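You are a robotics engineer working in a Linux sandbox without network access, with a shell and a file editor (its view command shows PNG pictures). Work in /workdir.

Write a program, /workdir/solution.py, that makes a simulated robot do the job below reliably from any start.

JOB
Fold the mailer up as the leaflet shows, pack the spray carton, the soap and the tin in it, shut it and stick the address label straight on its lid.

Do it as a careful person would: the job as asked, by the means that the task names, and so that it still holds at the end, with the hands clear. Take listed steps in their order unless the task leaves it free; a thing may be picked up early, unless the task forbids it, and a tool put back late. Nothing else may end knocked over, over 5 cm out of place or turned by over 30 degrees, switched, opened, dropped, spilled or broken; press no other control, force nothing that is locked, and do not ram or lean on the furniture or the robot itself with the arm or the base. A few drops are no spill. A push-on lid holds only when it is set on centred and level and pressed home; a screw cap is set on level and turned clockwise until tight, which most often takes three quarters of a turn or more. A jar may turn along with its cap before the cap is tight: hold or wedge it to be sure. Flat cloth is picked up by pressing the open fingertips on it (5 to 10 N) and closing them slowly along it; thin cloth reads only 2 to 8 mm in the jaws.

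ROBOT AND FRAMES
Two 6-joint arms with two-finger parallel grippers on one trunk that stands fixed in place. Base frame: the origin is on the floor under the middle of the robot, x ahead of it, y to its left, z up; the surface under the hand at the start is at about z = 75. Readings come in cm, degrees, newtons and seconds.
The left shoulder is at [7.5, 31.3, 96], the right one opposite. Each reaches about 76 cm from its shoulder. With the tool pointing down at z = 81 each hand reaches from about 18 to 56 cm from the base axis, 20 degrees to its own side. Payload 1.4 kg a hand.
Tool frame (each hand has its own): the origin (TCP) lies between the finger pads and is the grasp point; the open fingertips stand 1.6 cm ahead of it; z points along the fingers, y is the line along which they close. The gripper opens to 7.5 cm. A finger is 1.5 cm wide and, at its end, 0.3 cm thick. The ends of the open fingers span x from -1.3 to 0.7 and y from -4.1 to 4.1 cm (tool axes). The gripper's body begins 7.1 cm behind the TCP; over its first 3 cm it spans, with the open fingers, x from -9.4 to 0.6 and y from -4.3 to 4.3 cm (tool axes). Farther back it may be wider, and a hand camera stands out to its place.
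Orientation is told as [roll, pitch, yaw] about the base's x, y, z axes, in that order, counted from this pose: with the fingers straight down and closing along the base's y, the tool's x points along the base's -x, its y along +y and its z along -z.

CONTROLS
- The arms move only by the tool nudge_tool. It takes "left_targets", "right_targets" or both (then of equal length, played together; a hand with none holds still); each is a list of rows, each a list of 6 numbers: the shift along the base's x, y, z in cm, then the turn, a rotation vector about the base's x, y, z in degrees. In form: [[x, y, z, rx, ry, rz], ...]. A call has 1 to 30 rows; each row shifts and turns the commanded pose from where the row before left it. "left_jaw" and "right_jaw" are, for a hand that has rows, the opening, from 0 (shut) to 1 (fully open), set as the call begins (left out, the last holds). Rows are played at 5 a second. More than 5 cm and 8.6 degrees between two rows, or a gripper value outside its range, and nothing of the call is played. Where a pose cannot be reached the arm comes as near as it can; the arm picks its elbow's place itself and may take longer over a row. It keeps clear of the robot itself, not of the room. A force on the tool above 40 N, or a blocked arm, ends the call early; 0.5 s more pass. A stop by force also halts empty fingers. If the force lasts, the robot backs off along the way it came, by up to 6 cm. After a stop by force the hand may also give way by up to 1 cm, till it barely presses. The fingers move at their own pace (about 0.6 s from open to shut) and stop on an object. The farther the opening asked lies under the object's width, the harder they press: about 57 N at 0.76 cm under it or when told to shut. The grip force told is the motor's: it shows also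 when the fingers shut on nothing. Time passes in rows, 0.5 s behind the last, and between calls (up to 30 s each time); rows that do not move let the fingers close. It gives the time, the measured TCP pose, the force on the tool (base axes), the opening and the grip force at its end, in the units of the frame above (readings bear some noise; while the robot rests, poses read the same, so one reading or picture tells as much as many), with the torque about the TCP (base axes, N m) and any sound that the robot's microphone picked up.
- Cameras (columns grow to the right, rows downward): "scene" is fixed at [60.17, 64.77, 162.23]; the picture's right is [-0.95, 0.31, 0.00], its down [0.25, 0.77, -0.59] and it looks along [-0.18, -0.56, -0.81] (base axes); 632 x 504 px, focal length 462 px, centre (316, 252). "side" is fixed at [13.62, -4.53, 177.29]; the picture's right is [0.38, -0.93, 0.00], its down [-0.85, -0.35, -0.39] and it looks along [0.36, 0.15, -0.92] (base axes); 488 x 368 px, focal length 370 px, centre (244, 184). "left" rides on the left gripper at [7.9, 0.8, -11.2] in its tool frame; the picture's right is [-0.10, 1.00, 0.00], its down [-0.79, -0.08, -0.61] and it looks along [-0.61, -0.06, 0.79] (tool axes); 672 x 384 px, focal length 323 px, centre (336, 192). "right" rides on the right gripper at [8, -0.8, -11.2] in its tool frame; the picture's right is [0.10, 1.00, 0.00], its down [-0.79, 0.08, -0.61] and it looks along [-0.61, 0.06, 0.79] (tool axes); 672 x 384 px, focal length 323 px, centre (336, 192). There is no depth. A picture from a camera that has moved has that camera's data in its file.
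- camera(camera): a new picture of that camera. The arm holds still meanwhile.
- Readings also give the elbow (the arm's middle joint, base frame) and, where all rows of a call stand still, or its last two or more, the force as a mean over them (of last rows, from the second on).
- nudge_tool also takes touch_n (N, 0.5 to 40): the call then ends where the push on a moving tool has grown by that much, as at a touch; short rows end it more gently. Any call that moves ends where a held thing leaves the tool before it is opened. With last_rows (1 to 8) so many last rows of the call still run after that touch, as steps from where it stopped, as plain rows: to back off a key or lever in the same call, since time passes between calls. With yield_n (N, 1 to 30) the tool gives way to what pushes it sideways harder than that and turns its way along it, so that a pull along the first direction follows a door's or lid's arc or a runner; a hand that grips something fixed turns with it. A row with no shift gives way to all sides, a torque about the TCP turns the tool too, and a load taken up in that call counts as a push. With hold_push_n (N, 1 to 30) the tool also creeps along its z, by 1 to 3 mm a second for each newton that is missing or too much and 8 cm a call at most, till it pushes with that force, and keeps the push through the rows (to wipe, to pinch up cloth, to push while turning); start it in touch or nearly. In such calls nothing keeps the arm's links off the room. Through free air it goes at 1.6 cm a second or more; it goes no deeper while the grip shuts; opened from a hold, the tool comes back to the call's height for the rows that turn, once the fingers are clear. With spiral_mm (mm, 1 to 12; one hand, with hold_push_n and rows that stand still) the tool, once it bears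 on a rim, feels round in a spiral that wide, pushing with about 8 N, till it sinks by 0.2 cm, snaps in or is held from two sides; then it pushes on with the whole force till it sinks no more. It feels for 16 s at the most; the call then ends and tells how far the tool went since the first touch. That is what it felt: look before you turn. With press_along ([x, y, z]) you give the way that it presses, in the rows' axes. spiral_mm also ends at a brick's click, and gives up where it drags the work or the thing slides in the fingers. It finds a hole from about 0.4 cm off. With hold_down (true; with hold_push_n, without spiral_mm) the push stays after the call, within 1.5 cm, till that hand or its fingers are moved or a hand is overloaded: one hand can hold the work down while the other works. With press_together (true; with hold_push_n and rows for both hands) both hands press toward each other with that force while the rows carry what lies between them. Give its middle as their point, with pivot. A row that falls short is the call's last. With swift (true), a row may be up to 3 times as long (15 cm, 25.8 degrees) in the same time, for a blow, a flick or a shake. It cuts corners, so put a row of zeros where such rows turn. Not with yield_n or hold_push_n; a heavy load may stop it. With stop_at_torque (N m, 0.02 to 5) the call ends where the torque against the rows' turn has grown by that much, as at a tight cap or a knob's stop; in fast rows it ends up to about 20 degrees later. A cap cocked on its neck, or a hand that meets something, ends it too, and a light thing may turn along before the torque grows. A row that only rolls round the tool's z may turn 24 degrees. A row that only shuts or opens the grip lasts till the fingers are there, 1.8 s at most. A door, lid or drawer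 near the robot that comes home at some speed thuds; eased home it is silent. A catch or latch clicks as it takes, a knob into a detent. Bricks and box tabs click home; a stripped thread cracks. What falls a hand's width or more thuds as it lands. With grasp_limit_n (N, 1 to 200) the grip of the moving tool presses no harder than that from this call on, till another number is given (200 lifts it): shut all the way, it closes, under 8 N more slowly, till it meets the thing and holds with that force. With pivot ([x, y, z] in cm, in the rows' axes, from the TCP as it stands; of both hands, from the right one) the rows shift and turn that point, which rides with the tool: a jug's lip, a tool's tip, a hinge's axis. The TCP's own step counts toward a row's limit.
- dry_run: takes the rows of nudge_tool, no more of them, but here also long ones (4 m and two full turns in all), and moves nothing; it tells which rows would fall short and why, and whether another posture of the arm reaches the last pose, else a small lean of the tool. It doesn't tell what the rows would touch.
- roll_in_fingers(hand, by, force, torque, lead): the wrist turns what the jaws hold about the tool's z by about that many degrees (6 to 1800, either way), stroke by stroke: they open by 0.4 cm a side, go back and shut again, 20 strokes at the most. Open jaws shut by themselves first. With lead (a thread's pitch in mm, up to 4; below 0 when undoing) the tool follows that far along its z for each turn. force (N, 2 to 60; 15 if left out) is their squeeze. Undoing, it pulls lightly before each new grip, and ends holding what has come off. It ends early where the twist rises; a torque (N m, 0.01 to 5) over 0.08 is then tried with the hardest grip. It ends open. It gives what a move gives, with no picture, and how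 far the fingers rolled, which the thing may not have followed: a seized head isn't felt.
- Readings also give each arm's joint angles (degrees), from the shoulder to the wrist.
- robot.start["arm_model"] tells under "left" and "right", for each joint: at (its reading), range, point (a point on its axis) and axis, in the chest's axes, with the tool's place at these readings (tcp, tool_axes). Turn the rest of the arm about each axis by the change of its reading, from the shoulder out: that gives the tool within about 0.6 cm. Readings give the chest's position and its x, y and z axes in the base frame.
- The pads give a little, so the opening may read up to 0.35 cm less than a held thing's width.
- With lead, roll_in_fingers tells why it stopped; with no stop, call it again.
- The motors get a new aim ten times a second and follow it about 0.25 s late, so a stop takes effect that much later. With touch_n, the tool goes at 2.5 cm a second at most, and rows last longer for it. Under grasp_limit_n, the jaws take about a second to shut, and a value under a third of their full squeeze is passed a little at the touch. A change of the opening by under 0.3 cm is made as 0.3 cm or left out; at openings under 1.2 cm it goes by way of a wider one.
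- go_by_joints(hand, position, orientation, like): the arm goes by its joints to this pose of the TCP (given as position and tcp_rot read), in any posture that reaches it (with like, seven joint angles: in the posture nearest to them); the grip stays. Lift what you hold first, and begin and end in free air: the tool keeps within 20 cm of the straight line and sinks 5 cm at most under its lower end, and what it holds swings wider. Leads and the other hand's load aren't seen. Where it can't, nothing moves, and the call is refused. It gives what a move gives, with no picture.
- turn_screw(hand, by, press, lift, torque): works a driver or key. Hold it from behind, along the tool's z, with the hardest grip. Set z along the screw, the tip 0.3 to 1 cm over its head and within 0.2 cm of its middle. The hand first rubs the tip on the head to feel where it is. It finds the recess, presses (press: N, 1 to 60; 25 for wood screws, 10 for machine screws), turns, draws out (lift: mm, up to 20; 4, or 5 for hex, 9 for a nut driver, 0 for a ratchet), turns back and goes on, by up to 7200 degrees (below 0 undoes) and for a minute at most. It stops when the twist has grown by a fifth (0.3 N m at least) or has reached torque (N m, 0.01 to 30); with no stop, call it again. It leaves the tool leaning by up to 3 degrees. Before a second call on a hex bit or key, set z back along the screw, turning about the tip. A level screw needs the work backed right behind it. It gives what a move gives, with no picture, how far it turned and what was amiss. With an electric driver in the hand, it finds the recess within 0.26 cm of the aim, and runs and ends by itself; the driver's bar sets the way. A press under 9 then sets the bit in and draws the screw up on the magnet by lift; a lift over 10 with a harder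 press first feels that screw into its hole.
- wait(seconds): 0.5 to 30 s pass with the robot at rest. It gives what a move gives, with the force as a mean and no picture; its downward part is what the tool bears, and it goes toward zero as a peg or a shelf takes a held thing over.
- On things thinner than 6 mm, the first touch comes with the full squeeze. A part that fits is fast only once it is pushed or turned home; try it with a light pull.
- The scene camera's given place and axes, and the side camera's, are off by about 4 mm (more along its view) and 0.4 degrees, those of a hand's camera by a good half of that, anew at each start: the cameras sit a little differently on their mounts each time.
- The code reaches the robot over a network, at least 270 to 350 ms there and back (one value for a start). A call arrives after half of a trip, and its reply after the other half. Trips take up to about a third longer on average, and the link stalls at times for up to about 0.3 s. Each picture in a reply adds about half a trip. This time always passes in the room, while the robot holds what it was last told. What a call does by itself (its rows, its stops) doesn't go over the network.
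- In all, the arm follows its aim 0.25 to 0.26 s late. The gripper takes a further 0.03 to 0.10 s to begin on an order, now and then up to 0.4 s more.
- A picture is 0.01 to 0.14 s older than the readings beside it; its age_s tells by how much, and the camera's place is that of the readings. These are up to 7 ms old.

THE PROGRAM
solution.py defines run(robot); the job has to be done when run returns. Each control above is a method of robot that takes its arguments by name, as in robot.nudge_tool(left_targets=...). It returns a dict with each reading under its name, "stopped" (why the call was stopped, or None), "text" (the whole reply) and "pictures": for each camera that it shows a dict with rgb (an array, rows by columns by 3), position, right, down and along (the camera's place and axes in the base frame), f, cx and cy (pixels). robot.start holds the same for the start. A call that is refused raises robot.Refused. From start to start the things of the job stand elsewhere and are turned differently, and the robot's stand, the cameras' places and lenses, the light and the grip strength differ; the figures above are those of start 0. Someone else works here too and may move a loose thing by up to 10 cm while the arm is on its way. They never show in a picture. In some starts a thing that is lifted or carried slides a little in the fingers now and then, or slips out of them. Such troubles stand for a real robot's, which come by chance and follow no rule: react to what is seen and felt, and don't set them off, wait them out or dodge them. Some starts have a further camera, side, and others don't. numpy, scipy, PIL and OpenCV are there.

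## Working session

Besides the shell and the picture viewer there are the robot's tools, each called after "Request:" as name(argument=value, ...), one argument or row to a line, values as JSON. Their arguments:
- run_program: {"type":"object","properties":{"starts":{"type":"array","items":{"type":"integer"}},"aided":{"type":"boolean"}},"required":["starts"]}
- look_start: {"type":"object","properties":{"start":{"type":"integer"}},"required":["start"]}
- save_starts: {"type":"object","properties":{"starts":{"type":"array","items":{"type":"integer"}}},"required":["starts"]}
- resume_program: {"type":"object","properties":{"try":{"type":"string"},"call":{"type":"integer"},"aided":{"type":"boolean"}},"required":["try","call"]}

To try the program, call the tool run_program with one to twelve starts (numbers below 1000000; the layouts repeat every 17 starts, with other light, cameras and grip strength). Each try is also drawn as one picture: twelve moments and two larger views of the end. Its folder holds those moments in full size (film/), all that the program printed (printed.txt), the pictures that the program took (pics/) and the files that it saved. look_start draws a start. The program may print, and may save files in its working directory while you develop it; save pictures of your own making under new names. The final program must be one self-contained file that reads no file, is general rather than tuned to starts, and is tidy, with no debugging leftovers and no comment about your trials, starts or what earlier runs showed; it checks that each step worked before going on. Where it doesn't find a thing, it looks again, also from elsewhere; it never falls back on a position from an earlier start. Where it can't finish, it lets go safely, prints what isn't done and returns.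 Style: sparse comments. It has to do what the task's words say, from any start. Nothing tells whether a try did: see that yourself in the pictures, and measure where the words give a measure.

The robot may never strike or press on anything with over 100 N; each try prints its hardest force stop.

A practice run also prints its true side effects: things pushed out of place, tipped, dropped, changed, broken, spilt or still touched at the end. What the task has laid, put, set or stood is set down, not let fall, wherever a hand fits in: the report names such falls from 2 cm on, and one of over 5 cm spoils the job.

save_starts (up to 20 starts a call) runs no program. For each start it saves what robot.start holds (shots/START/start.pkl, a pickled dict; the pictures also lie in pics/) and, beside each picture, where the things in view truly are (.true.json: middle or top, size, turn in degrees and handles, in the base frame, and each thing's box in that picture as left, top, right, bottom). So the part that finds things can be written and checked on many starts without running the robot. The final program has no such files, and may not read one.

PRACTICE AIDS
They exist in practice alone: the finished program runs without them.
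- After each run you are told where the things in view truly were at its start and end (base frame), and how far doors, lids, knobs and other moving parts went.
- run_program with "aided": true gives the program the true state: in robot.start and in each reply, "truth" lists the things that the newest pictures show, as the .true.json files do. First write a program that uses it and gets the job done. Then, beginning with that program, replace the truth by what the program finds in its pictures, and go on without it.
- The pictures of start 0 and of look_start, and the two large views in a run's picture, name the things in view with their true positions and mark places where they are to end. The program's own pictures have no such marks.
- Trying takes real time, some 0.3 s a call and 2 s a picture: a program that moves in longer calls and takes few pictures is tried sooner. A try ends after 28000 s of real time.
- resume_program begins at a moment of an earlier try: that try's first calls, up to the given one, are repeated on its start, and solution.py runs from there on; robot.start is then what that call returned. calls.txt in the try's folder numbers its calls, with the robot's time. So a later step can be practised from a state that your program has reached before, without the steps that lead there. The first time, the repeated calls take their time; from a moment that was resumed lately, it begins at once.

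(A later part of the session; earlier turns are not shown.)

```bash
cd /workdir; cat dev/src/e_pack.py dev/src/f_shut.py dev/src/g_label.py dev/src/h_job.py dev/h.py
```

```text
# For each of the goods: its place in the box, the hand's lean along it, and the hand's turn as it lets go.
STOWAGE={Carton:(vec(3,3,1.25),10,tool(-90,17,-10)),Tin:(vec(-1.7,2.6,.75),20,tool(0,20)),Soap:(vec(-.3,-5.5,1.25),26,tool(0,26,-13))}

class Packer(Folder):
    """Lays the goods in the open box."""
    def grasp(s,thing):
        """The pose across a thing that comes closest to the lean it is stowed with and leaves the hand room."""
        h,kind=HAND[thing.side],type(thing); p=thing.origin()+.45*Z; out=heading(p-vec(6,30*thing.side,0)); blocks=s.obstacles(kind)
        yaws=out+vec(0,-35,35,-70,70) if kind is Tin else thing['yaw']+vec(0,180)
        options=[(.04*less+.05*extra+.003*abs(wrap(yaw-out)),spin(rz(out)@Y,-extra)@rz(yaw)@tool(0,STOWAGE[kind][1]-less))
                 for yaw in yaws for less in (0,8,16) for extra in (0,6,12,18)]
        best=(-9,)
        for cost,R in sorted(options,key=lambda option:option[0]):
            if 1.5-cost<best[0]: break
            room=min(1.5,*[s.room(h,at,R,7.5,blocks) for at in (p,p+5*Z,p+12*Z-3*R[:,2]*[1,1,0])])
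            best=max(best,(room-cost-3*(room<.1),R),key=lambda option:option[0])
        return p-TABLE*Z,best[1]
    def holds(s,kind): return abs(s.gap(HAND[kind.side])-kind.size[1])<.7
    def pick(s,kind):
        h=HAND[kind.side]; thing=s.approach(kind,s.grasp,7.5); p,R=s.grasp(thing)
        s.go(h,(p+2.5*Z,R),p,step=1.2); s.grip(h,0,20); s.go(h,p+3.3*Z,step=1.2); s.adopt(s.mailer)
        return s.holds(kind)
    def stow(s,kind):
        h,side=HAND[kind.side],kind.side; p,_,R=STOWAGE[kind]; over=s.world(vec(p[0]-1,p[1],11.5)); start=s.arms[h].goal[0]
        ways=[[s.world(vec(-2,v*side,z)) for z in (3.8,11.5)] for v in (20,25)]
        ways+=[[s.world(vec(7,28*side,3.8))]+ways[0]]+[way+[s.world(vec(-3,16*side,12))] for way in s.roundabout(h,over)]
        s.travel(h,over,s.axes@R,kind.size[1],s.obstacles(kind),ways,kind.size[0]/2)
        if not s.holds(kind): return False
        s.locate(); s.go(h,(p+vec(-.3,0,7),R),p+2*Z,step=2,free=True); s.go(h,p-.2*Z,step=.5,still=1); held=s.holds(kind)
        s.grip(h,kind.size[1]+.7); s.go(h,p+3*Z,p+vec(-.5,0,9),vec(-3,p[1]+3*side,13),step=2)
        return held
    def lies_inside(s,kind):
        h=HAND[kind.side]; s.hover(h,s.aim(h)[0]*[1,1,0]+13*Z,(vec(-4,12*kind.side,13),tool(0,15)),(vec(-2,2*kind.side,11),tool(0,25)),jaw=7.5)
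        thing,likeness=Plan(s.look(h,*s.fixed),kind.size[2]+.3).spot(kind,s.origin,9,TEAL); s.likeness=likeness,s.local(thing.origin())
        return likeness>.45
    def pack(s,kind):
        for _ in range(5):
            s.slide(kind,2); packed=s.pick(kind) and (s.stow(kind) or s.lies_inside(kind))
            if packed: del s.things[kind]
            s.park(kind.side)
            if packed: return
            s.find(kind,s.look(*s.fixed,HAND[kind.side]),s.things[kind].origin())
        raise Failed(f'the {kind.name} could not be packed')
def on_lid(lid,tuck,along,v,off=.2):
    """A point off the outside of the lid (along below 0) or of its tuck flap, counted from the crease between them."""
    corner=vec(5.64,v,7.04)+spin(Y,-lid)@Z*10.97
    return corner+spin(Y,-lid-(tuck if along>0 else 0))@vec(off,0,along)

class Closer(Packer):
    """Folds the lid's flaps and shuts it."""
    def hold_lid(s,side):
        h=HAND[side]; R=tool(-90*side,0,-52*side); p=vec(5.64,3.4*side,16.8)
        s.hover(h,(vec(3,20*side,19),R),vec(5.64,11*side,19.5),jaw=5); s.go(h,vec(5.64,6*side,18.7),p,step=1.5,free=True)
        s.grip(h,0); s.bear_down(h,6)
    def leave_lid(s,side):
        h=HAND[side]; s.go(h,s.aim(h)); s.grip(h,4.7); s.go(h,vec(5.64,6*side,18.7),vec(5.64,11*side,19.5),vec(7,19*side,19))
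    def fold_wing(s,side):
        """Sweep a wing round with one finger and squeeze it toward the lid, which the other hand holds."""
        h,other=HAND[side],HAND[-side]; R=tool(-90*side,0,-55*side); r=4.2
        def finger(angle,gap=4.7,share=1,radius=r):
            Q=rz(side*angle); force=Q@X*-share*torque(max(angle,0),10)/radius*vec(angle<90,1,0)
            return vec(5.64,8.7*side,13.6)+Q@vec(.2,radius*side,0)+X*gap/2,R,force
        s.hover(h,finger(-12,radius=10),finger(-20),jaw=4.7)
        s.go(h,*[finger(a) for a in (0,20,40,60,80,100,115)],step=.8,still=1,brace=other)
        for a in (138,163):
            gap=r*sind(a)-.2*cosd(a)+.15; s.go(h,finger(a,gap),jaw=gap,step=.6,still=1,brace=other)
        s.go(h,finger(163,7.5,0)[0]-X*(7.5-gap),jaw=7.5,step=1,brace=other,still=1)
        s.go(h,s.aim(h)[0]+9*side*Y,vec(3,18*side,18)); s.mailer.pose['wing',side]=87
    def fold_wings(s):
        s.hold_lid(-1); s.locate(); s.fold_wing(1); s.locate(); s.hold_lid(1); s.leave_lid(-1); s.locate(); s.fold_wing(-1); s.leave_lid(1)
        s.park(); s.locate({('wing',side):(0,87,105) for side in SIDES})
    def crease_tuck(s):
        """Pinch the tuck flap and turn it down, bending the lid back, while the other hand holds the front wall."""
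        h,other='right','left'; spot=vec(-5.64,5.5,5.6)
        def pinch(lid,tuck,share=1,back=0):
            R=tool(90,lid+tuck,40); force=(torque(tuck,16.6)+torque(-lid,17.4))/11*share
            return on_lid(lid,tuck,4.5,-2,0)-R[:,2]*back,R,spin(Y,-lid)@X*force
        s.hover(other,(vec(-5,17,15),tool(-90,0,-45)),spot+vec(0,2,5),jaw=4); s.go(other,spot,step=1.5,free=True); s.grip(other,0); s.bear_down(other,8)
        s.locate(); s.hover(h,(vec(3,-17,22),pinch(0,15)[1]),pinch(0,4,0,6),jaw=4.5); s.go(h,pinch(0,0),step=1.5); s.grip(h,0)
        s.go(h,*[pinch(0,a) for a in range(10,71,10)],turn=5,still=1,brace=other)
        for a in (15,30,45): s.go(h,pinch(7-a,71+a),pinch(-a,78+a),step=.7,still=1,brace=other)
        s.wait(15)
        s.go(h,*[pinch(*step) for step in ((-32,108,.6),(-18,92,.3),(-5,76,0),(5,71,-.2))],step=.8,turn=5,still=1,brace=other)
        s.grip(h,3); s.go(h,pinch(3,71,0,4),(vec(-3,-6,24),tool(90,35,25)))
        s.go(other,s.aim(other)); s.grip(other,3.5); s.go(other,spot+vec(0,1,4),vec(-5,17,13))
        s.park(1); s.locate({'lid':(-30,-12,12),'tuck':(0,74,96)})
    def shut(s):
        """Bring the lid down with the tuck flap drawn in between the right hand's fingers, then press it home with the left."""
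        h,other,v='right','left',-4
        def finger(lid,tuck,gap,du=0,down=0):
            R=tool(90,du,35); force=spin(Y,-lid)@X*-torque(lid+12,17.4)/7*(gap<5)-down*Z
            return on_lid(lid,tuck,4.2,v)-R[:,1]*gap/2,R,force
        def above(du,gap,off):
            R=tool(90,du,35); return on_lid(66,0,-3.5,v,off)+R[:,1]*gap/2,R
        def pressing(lid,force=0,off=.2): return on_lid(lid,0,-3,6,off),tool(-90,0,-35),spin(Y,-lid)@X*-force
        p,R,_=finger(s.mailer['lid'],s.mailer['tuck'],5.6,5); s.hover(h,(p+2.5*Z,R),p+Z,jaw=5.6)
        for lid,tuck,down in ((-5,82,1),(3,92,2),(12,103,3)): s.go(h,finger(lid,tuck,5.6,0,down),step=.7,still=1)
        s.go(h,finger(22,120,4.4,0,1),jaw=4.4,step=.6,still=1)
        s.go(h,*[finger(lid,120,4.4,lid-25,1) for lid in (30,40,50,57,66)],step=.6,turn=3,still=1)
        s.locate({'lid':68,'tuck':112},[other])
        s.hover(other,pressing(66,0,5),pressing(66,0,1.5),jaw=0); s.go(other,pressing(68,3),step=.5,still=1)
        s.go(h,above(5,5,.7),jaw=5,turn=4,still=1); s.go(h,above(0,6,5),(vec(-3,-20,15),tool(70,0,35)),jaw=6)
        for lid,force in ((77,4),(86,5),(90,10),(90,18)): s.go(other,pressing(lid,force),step=.5,still=1)
        s.wait(15); s.go(other,pressing(90),pressing(90,0,6))
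        s.mailer.pose['tuck']=88; s.park(); s.locate({'lid':(42,90,90)})
LABEL_V,LID_TOP,PINCH=-1.9,7.2,2.7

class Labeller(Closer):
    """Peels the label off its feeder and sticks it on the lid."""
    def label_grasp(s,label):
        """How the right hand can pinch the label's free end, and then lay it on the lid: its turn to the label, roll and lean."""
        R,blocks=label.axes(),s.obstacles(Label); p=label.origin()+R@vec(-PINCH,0,7.5); best=(-9,)
        for turn,roll,du in ((turn,roll,du) for du in (62,48) for turn in (0,-20,20,-35,35,-50) for roll in (90,-90)):
            taking,laying=R@rz(turn)@tool(roll,du),s.axes@rz(turn)@tool(roll,68)
            poses=[(p+R@d,taking) for d in (ZERO,vec(-4,0,3),vec(1.3,0,6))]+[(s.world(vec(u,LABEL_V,z)),laying) for u,z in ((-PINCH,12),(-6,9))]
            room=min(1.5,*[s.room('right',p,R,3,blocks[:2] if k>2 else blocks) for k,(p,R) in enumerate(poses)])
            best=max(best,(room-abs(turn)/100-(62-du)/30-.2*(roll<0),turn,roll,du))
        if best[0]<-.5: raise Failed('the label is out of reach')
        return best[1:]
    def take_label(s):
        h='right'; label=s.things[Label]; p=label.origin()+label.axes()@vec(-5,0,15); p[0]=max(p[0],29)
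        s.travel(h,p,reaching(-1,p,label['yaw'],15),7.5,s.obstacles(),s.roundabout(h,p),jaw=7.5)
        label=s.find(Label,s.look(h),label.origin()); turn,roll,du=s.label_grasp(label); s.label_hold=turn,roll
        R=label.axes()@rz(turn)@tool(roll,du); p=label.origin()+label.axes()@vec(-4-PINCH,0,10.5)
        s.travel(h,p,R,3,s.obstacles(),[[],[p+4*Z],[p+vec(3,0,7)]],jaw=3)
        label=s.find(Label,s.look(h),label.origin()); s.frame(label['x'],label['y'],label['yaw'])
        s.hover(h,(vec(-2.5-PINCH,0,7.5),rz(turn)@tool(roll,du))); s.go(h,vec(-PINCH,0,7.5),step=1,free=True); s.grip(h,0,20)
        s.go(h,vec(.4-PINCH,0,9.5),step=.5); s.go(h,vec(1.3-PINCH,0,12),vec(1.3-PINCH,0,13.5),step=.7); s.adopt(s.mailer)
    def stick_label(s):
        """Lay the label on the lid, hold its far end down, slide the fingers off it and press it on all over."""
        h,other='right','left'; turn,roll=s.label_hold; R=rz(turn)@tool(roll,68)
        def at(u,z=0,v=0): return vec(u,LABEL_V+v,LID_TOP+z)
        p=s.world(at(-PINCH,5)); s.travel(h,p,s.axes@R,0,s.obstacles(Label),[[],[s.world(at(0,7,-12))]])
        s.hover(other,(vec(1,12,17),tool(-90,0,-25)),jaw=7.5); s.locate()
        s.hover(h,(at(-2.5,3),R)); s.go(h,at(-2.5,2),at(-2.65,1),at(-PINCH,.4),step=.4); s.look(other)
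        s.hover(other,(at(2.3,5,3),tool(-90,0,-35)),at(2.3,1.5),jaw=0); s.go(other,at(2.3),(at(2.3),None,-8*Z),step=.5,still=2)
        s.go(h,at(-PINCH,.9),jaw=1,still=2,grasp_limit_n=200); s.go(h,at(-4,.9),step=.3); s.go(h,at(-6.5,1.5),step=.6)
        s.go(h,(vec(-4,-14,16),tool(roll/2,10,30)),step=3,turn=8); s.look(h)
        for u in (2.3,0,-2.6):
            s.go(other,s.aim(other)[0],s.aim(other)[0]+1.5*Z,at(u,1.5),jaw=0,step=1); s.go(other,at(u),(at(u),None,-8*Z),step=.6,still=2)
        s.withdraw(other,7); s.park(); s.look(*s.arms)
class Job(Labeller):
    def steps(s):
        return [('survey',),('clear_table',),('drag',),('raise_flaps',1),('raise_flaps',-1),('crease_back',),('fold_front',),('bar_walls',),
                ('roll_wall',-1),('unbar',),('roll_wall',1),('leave_walls',),('pack',Carton),('pack',Tin),('pack',Soap),('place_box',SHUTTING),
                ('fold_wings',),('crease_tuck',),('shut',),('take_label',),('stick_label',)]
"""Dev harness: builds /tmp/main.py from dev/src, logs, checkpoints, resumes."""
import sys,os,glob,pickle,copy,re,types,json,time,traceback,numpy as np
np.set_printoptions(precision=2,suppress=True,linewidth=170)
def source(): return '\n'.join(open(f).read() for f in sorted(glob.glob('/workdir/dev/src/*.py')))
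M=types.ModuleType('main'); sys.modules['main']=M
for f in sorted(glob.glob('/workdir/dev/src/*.py')): exec(compile(open(f).read(),f,'exec'),M.__dict__)
NAMES={'front wall':'front','back wall':'back','lid':'lid','tuck flap':'tuck'}
for w,sg in(('left',1),('right',-1)):
    for a,b in(('front ear','front ear'),('back ear','back ear'),('lid wing','wing'),('outer wall','outer'),('wall top','top'),('inner wall','inner')): NAMES[f'{w} {a}']=(b,sg)
def short(k): return k if isinstance(k,str) else 'lr'[k[1]<0]+''.join(w[0] for w in k[0].split()[:-1])+k[0].split()[-1][:3]
def true_pose(T):
    if 'mailer' not in T: return {}
    m=T['mailer']; p=dict(x=m['centre'][0],y=m['centre'][1],yaw=M.wrap(m['yaw']+90))
    for n,t in T.items():
        if 'now' in t and n[7:] in NAMES: p[NAMES[n[7:]]]=t['now']
    return p
class Spy:
    def __init__(s,robot,n=0):
        s.robot=robot; s.n=n; s.T={}; s.age={}; s.shown={}; s.f=open('o.txt','w'); s.log=[]; s.start=robot.start; s.Refused=robot.Refused; s.take(robot.start,True); s.t0=time.time(); s.tp=0
    def say(s,*a): print(*a,file=s.f); s.f.flush()
    def take(s,r,first=False):
        extra=[l[:170] for l in r['text'].split('\n') if not re.match(r't:|taken|left_|right_|chest|truth|stops so far|.*joints allow',l)]
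        if extra and not first: s.say('   !!',s.n,extra)
        for t in r.get('truth') or []: s.T[t['name']]=t; s.age[t['name']]=s.n
        s.t=r.get('t',getattr(s,'t',0)); return r
    def __getattr__(s,name):
        def call(**k):
            t=time.time(); r=getattr(s.robot,name)(**k); s.n+=1; s.tp+=(time.time()-t)*(name=='camera'); return s.take(r)
        return call
    def state(s):
        p=true_pose(s.T); new={short(k):round(v) for k,v in p.items() if k not in('x','y','yaw')}; old=s.__dict__.get('stated',{}); s.stated=new
        return ' '.join(f'{k}={v}' for k,v in sorted(new.items()) if abs(v-old.get(k,0))>1)+(f" @{p['x']},{p['y']},{round(p['yaw'])}" if p else '')
    def changes(s):
        p=true_pose(s.T); new={short(k):round(v) for k,v in p.items() if k not in('x','y','yaw')}
        if p: new['@']=(p['x'],p['y'],round(p['yaw']),s.T['mailer']['tilt'])
        out=' '.join(f'{k}={v}' for k,v in sorted(new.items()) if v!=s.shown.get(k,0)); s.shown=new
        return out
def line():
    return [f.lineno for f in traceback.extract_stack() if '/src/' in f.filename and 'c_rig' not in f.filename][-1:]
def light(g): return types.SimpleNamespace(arms=copy.deepcopy(g.arms),bias=copy.deepcopy(g.bias),last={k:v for k,v in g.last.items() if k not in('pictures','text','truth')})
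_play,_grip,_View=M.Rig.play,M.Rig.grip,M.View.__init__
def play(g,ways,*a,**k):
    ok=_play(g,ways,*a,**k); spy=g.robot
    if isinstance(spy,Spy):
        c=spy.changes()
        for h in ways:
            spy.say(f'#{spy.n} L{line()[0] if line() else 0}',h[0],np.round(g.aim(h)[0],1),'e',np.round(g.tip(h)-g.aim(h)[0],1),'F',np.round(g.axes.T@g.last[h+'_wrist_force']).astype(int),'g',g.gap(h),'|',c); c=''
    return ok
def grip(g,h,*a,**k):
    r=_grip(g,h,*a,**k)
    if isinstance(g.robot,Spy): g.robot.say(f'#{g.robot.n} grip',h[0],r,g.last[h+'_grip_force'],g.robot.changes())
    return r
def view(v,name,picture,g):
    _View(v,name,picture,g); spy=getattr(g,'robot',None)
    if isinstance(spy,Spy): v.n=spy.n; spy.log.append(dict(n=spy.n,name=name,pic={k:x for k,x in picture.items() if k!='rgb'},rig=light(g),T=dict(spy.T),age=dict(spy.age),mailer=copy.deepcopy(getattr(g,'mailer',None))))
M.Rig.play,M.Rig.grip,M.View.__init__=play,grip,view
_locate,_find=M.Watcher.locate,M.Watcher.find
def locate(g,*a,**k):
    m=_locate(g,*a,**k); spy=g.robot
    if isinstance(spy,Spy):
        p=true_pose(spy.T); off=' '.join(f'{short(k)}:{m[k]:.0f}/{v:.0f}' for k,v in p.items() if k not in('x','y','yaw') and abs(m[k]-v)>5)
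        spy.say(f'  @{spy.n} L{line()[0]} at',np.round([m['x'],m['y'],m['yaw']],1),'err',np.round([m[k]-p.get(k,m[k]) for k in('x','y','yaw')],1),m.support[0],round(m.support[1],2),off)
    return m
def find(g,kind,*a,**k):
    m=_find(g,kind,*a,**k); spy=g.robot
    if isinstance(spy,Spy):
        t=spy.T.get(kind.name); spy.say(f'  @{spy.n} {kind.name[:5]}',np.round([m['x'],m['y'],m['yaw']],1),'err',t and np.round([m['x']-t['centre'][0],m['y']-t['centre'][1],M.wrap(m['yaw']-t['yaw']-90*(kind is M.Label),180)*(kind is not M.Tin)],1),m.support[0],round(m.support[1],2))
    return m
M.Watcher.locate,M.Watcher.find=locate,find
def folder(run,start=''): return glob.glob(f'/workdir/runs/{int(run):03d}_start{start}'+'*'*(start==''))[0]
def load_log(d):
    L=pickle.load(open(d+'/log.pkl','rb')); fs=sorted((f for f in glob.glob(d+'/pics/*.png')),key=lambda f:int(os.path.basename(f).split('_')[0]))
    for e,f in zip(L,fs[len(fs)-len(L):]): e['file']=f; assert e['name'] in f
    return L
def load_view(dirname,e,bias=None):
    import cv2
    rig=e['rig']; rig.gap=lambda h:rig.last[h+'_finger_gap']
    if bias is not None: rig.bias=bias
    for h,a in rig.arms.items(): a.bias=rig.bias[h]; sg=1 if h=='left' else -1; a.lean,a.middle=M.vec(.2*sg,-.9,0),M.vec(38,15*sg,85)
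    v=M.View(e['name'],dict(e['pic'],rgb=cv2.imread(e['file'])[...,::-1]),rig); v.n=e['n']
    return v
def lookup(start):
    for f in sorted(glob.glob('/workdir/runs/*/hist.pkl'),reverse=True):
        if int(f.split('/')[-2][:3])<84: break
        try: H=pickle.load(open(f,'rb'))
        except Exception: continue
        for call,(i,g,T) in H.items():
            if abs(g.last['t']-start['t'])<8 and all(np.abs(np.subtract(g.last[k],start[k])).max()<.06 for k in('left_position','right_position')): return call,i,g,T
    raise SystemExit('no mark')
def drive(robot,stop=None,steps=None):
    spy=Spy(robot); marks={}; first=0
    if robot.start['t']>1:
        spy.n,first,g,spy.T=lookup(robot.start); g.robot=spy
    else: g=M.Job(spy)
    def mark(i):
        c=copy.copy(g); c.robot=None; c.views=None; c.last={k:v for k,v in g.last.items() if k!='pictures'}; marks[spy.n]=copy.deepcopy((i,c,spy.T))
    try:
        L=steps or g.steps()[first:]
        for i,(name,*args) in enumerate(L):
            if name==stop: break
            mark(first+i); spy.say('==',getattr(name,'__name__',name),*[getattr(a,'name',a) for a in args],'call',spy.n,'t',round(spy.t),'|',spy.state())
            (getattr(g,name) if isinstance(name,str) else lambda *a:name(g,*a))(*args)
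        else: i+=1
        mark(first+i); spy.say('== end call',spy.n,'t',round(spy.t),'real',round(time.time()-spy.t0),'|',spy.state())
    except Exception as e: spy.say('== EXC call',spy.n,repr(e),[f'{f.name}:{f.lineno}' for f in traceback.extract_tb(e.__traceback__)[1:] if f.name not in('play','go','hover','perform','row','solve')],'|',spy.state())
    finally: pickle.dump(spy.log,open('log.pkl','wb')); pickle.dump(marks,open('hist.pkl','wb'))
class Fake:
    class Refused(Exception): pass
    def __init__(s,n):
        s.start=pickle.load(open(f'/workdir/shots/{n}/start.pkl','rb')); s.n=n
        s.T={t['name']:t for f in glob.glob(f'/workdir/shots/{n}/pics/*.true.json') for t in json.load(open(f))['things']}
        s.r=dict(s.start,text='t:',stopped=None); s.arm={h:M.Arm(s.start,h) for h in('left','right')}
    def nudge_tool(s,**k):
        r=s.r=dict(s.r)
        for h,a in s.arm.items():
            p,R=a.read(r); p=p-R@M.TIP; q=np.array(r[h+'_joint angles'])[M.JOINTS]
            for d in k.get(h+'_targets',[]): p=p+d[:3]; R=M.rotmat(d[3:])@R; q=a.ik(p+R@M.TIP,R,q,0,False)[0]
            r[h+'_position']=p; r[h+'_tcp_rot']=M.Rotation.from_matrix(R@M.DOWN).as_euler('xyz',degrees=True); r[h+'_joint angles']=np.insert(q,2,0)
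            if h+'_jaw' in k: r[h+'_finger_gap']=7.5*k[h+'_jaw']
        return r
    def camera(s,camera): return dict(s.r,pictures=s.start['pictures'])
    def wait(s,seconds): return s.r
```

```bash
cd /workdir; ls runs | tail -20; cat dev/o.py; python3 dev/o.py 86 35 s | head -70
```

```text
082_start27
082_start30
082_start33
083_start19
083_start23
083_start27
083_start33
084_start18
084_start20
084_start22
084_start28
085_start18
085_start20
085_start22
085_start28
086_start35
086_start37
086_start39
086_start45
087_start35
"""o.py RUN [START] [from:to call] [v|l] : summary of a run's logs"""
import sys,glob,re
a=sys.argv[1:]; run=a.pop(0); mode=a.pop() if a and a[-1] in('v','l','s') else ''; lo,hi=0,9999
if a and ':' in a[-1]: x,y=a.pop().split(':'); lo,hi=int(x or 0),int(y or 9999)
for d in sorted(glob.glob(f'/workdir/runs/{int(run):03d}_start'+(a[0] if a else '*'))):
    print('###',d.split('/')[-1]); n=0; last=''
    for l in open(d+'/o.txt'):
        m=re.search(r'(?:^#|@|call |!! )(\d+)',l); n=int(m[1]) if m else n
        if not lo<=n<=hi: continue
        if l[0]=='#' and (mode!='v' or l.rstrip().endswith('|') and 0): continue
        if l.startswith('  @') and mode not in('v','l'): continue
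        if l.startswith(' !!'):
            l=re.sub(r"hand out of reach, approached as far as the arm can: row \d+ |; the commanded pose.*|\(the readings.*|the arm would |the force on the tool passed its ",'',l).replace('"','').replace("'",'')
            k=re.sub(r'[\d.]+','',l)
            if k==last and mode!='v': continue
            last=k
        if mode=='s' and not re.match('== (EXC|end)',l): continue
        print(re.sub(r' +',' ',l.rstrip()).replace('[ ','[').replace(' ]',']').replace('. ',' ').replace('.]',']').replace('-0 ','0 ').replace('0.','.').replace(' .',' .') if 0 else re.sub(r'\.(?=[ \]])','',re.sub(r' +',' ',l.rstrip())).replace('[ ','[').replace(' ]',']'))
### 086_start35
== EXC call 316 Failed('the tabs did not click home') ['roll_wall:150', 'seat_wall:165'] | back=81 front=81 lbear=118 lfear=114 rfear=90 rinn=121 rout=90 rtop=57 @45.3,5.1,14
```

```bash
cd /workdir; ls dev; cat /tmp/t8.py; cat dev/dry2.py; cat dev/mont.py
```

```text
__pycache__
calib.py
dry.py
dry2.py
e1.py
e10.py
e11.py
e12.py
e13.py
e14.py
e15.py
e2.py
e3.py
e4.py
e5.py
e6.py
e7.py
e8.py
e9.py
errmodel.py
h.py
job.py
job_old.py
kin.py
lay.py
lib0.py
lib1.py
lib2.py
model.py
mont.py
o.py
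o.sh
reach.py
rect.py
src
import sys; sys.path.insert(0,'/workdir/dev')
from dry2 import *
import main
for n in map(int,sys.argv[1:] or range(17)):
    g=fake(n); g.table=np.ones((160,264),'u1'); g.table[:18]=0; g.foot=g.mailer['x']+36; g.find=lambda kind,v,near:g.things.__setitem__(kind,g.things[kind].posed(dict(x=near[0],y=near[1]))) or g.things[kind]
    g.holds=lambda k:True; t0=time.time(); L=g.steps(); loc=g.locate
    r=attempt(g,L[1:3]); g.adopt(g.mailer.posed(dict(x=g.packing[0],y=g.packing[1],yaw=0,front=90,back=90,**{})));g.mailer.pose.update({(k,s):90 for k in('outer','top','inner','front ear','back ear') for s in SIDES})
    worst={}
    def rec(p,R,h,gap):
        d=distance(hand_points(p,R,gap),g.obstacles(*g.skip)); k=g.stage; worst[k]=min(worst.get(k,9),round(d,1))
    per=g.perform
    def perf(plans,options,*a):
        if any(f.name in('travel','park') for f in traceback.extract_stack()):
            for h,P in plans.items():
                for p,R,F in P: rec(p,R,h,4)
        return per(plans,options,*a)
    g.perform=perf
    for st in L[12:]:
        g.stage=st[0][:5]+getattr(st[-1],'name','')[:4]; g.skip=[st[1]] if st[0]=='pack' else [Label]*(st[0]=='stick_label')
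        if r=='ok': r=attempt(g,[st])
    print(n,r,getattr(g,'label_hold',''),{k:float(v) for k,v in worst.items() if v<1},round(time.time()-t0))
import sys; sys.path.insert(0,'/workdir/dev')
from h import *
from main import *
def fake(n,at=None,record=None):
    f=Fake(n); g=Job(f); p=true_pose(f.T); g.firm=set(); g.foot=80; g.edge=17; g.width=(-52,52); g.things={}
    for k in GOODS+(Label,):
        t=f.T[k.name]; g.things[k]=k(x=t['centre'][0],y=t['centre'][1],yaw=t['yaw']+90*(k==Label))
    g.adopt(Mailer(x=p['x'],y=p['y'],yaw=p['yaw']) if at is None else Mailer(x=at[0],y=at[1]))
    g.locate=lambda expected={},hands=None:g.adopt(g.mailer.posed({k:np.median(a) for k,a in expected.items()})) or g.mailer
    g.look=lambda *a:[]; g.find=lambda kind,*a,**k:g.things[kind]
    send=g.send
    def snd(**k): r=send(**k); g.heard+='click'; return r
    g.send=snd; perform=g.perform
    def perf(plans,options,*a):
        if record:
            for h,P in plans.items():
                for p,R,F in P[::2]+P[-1:]: record(g,h,p,R,F,7.5*options.get(h+'_jaw',g.gap(h)/7.5))
        return perform(plans,options,*a)
    g.perform=perf; g.play({HAND[s]:[(g.local(vec(27,5+25*s,93)),tool(0))] for s in SIDES})
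    return g
FOLD=Job.steps(None)[3:12]
def where(): return [f'{f.name}:{f.lineno}' for f in traceback.extract_stack() if '/src/' in f.filename and 'c_rig' not in f.filename][-1]
def attempt(g,L):
    for name,*a in L:
        try: getattr(g,name)(*a)
        except Failed as e: return f'{name}{a} '+[f'{f.name}:{f.lineno}' for f in traceback.extract_tb(e.__traceback__) if '/src/' in f.filename and 'c_rig' not in f.filename and 'a_base' not in f.filename and f.name!='hover'][-1]+f' {e}'
    return 'ok'
import sys,glob,os,numpy as np,cv2
# usage: mont.py run cols scale [ids...] ; pictures of a run in one sheet
run=sorted(glob.glob(f'/workdir/runs/{sys.argv[1]}*'))[-1] if sys.argv[1]!='last' else sorted(glob.glob('/workdir/runs/*'),key=os.path.getmtime)[-1]
cols=int(sys.argv[2]); sc=float(sys.argv[3])
fs=sorted(f for f in glob.glob(run+'/pics/*.png') if not os.path.basename(f).startswith('000'))
sel=sys.argv[4:]
for a in list(sel):
    if a in('scene','side','left','right'): fs=[f for f in fs if a in os.path.basename(f)]; sel.remove(a)
    elif ':' in a: i,j=a.split(':'); fs=fs[int(i or 0):int(j) if j else None]; sel.remove(a)
if sel: fs=[f for f in fs if str(int(os.path.basename(f).split('_')[0])) in sel]
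W,H=int(672*sc),int((504 if any('scene' in f for f in fs) else 384)*sc)
ims=[]
for f in fs:
    im=cv2.imread(f); n=os.path.basename(f)[:-4]
    im=(255*(im/255.)**0.8).astype(np.uint8)
    im=cv2.resize(im,None,fx=sc,fy=sc,interpolation=cv2.INTER_AREA if sc<1 else cv2.INTER_CUBIC)
    c=np.zeros((H,W,3),np.uint8); im=im[:H,:W]; c[:im.shape[0],:im.shape[1]]=im
    cv2.putText(c,n,(4,16),0,.55,(0,0,255),2); ims.append(c)
while len(ims)%cols: ims.append(ims[0]*0)
cv2.imwrite('/tmp/m.png',np.vstack([np.hstack(ims[i:i+cols]) for i in range(0,len(ims),cols)]))
print(run,len(fs))
```

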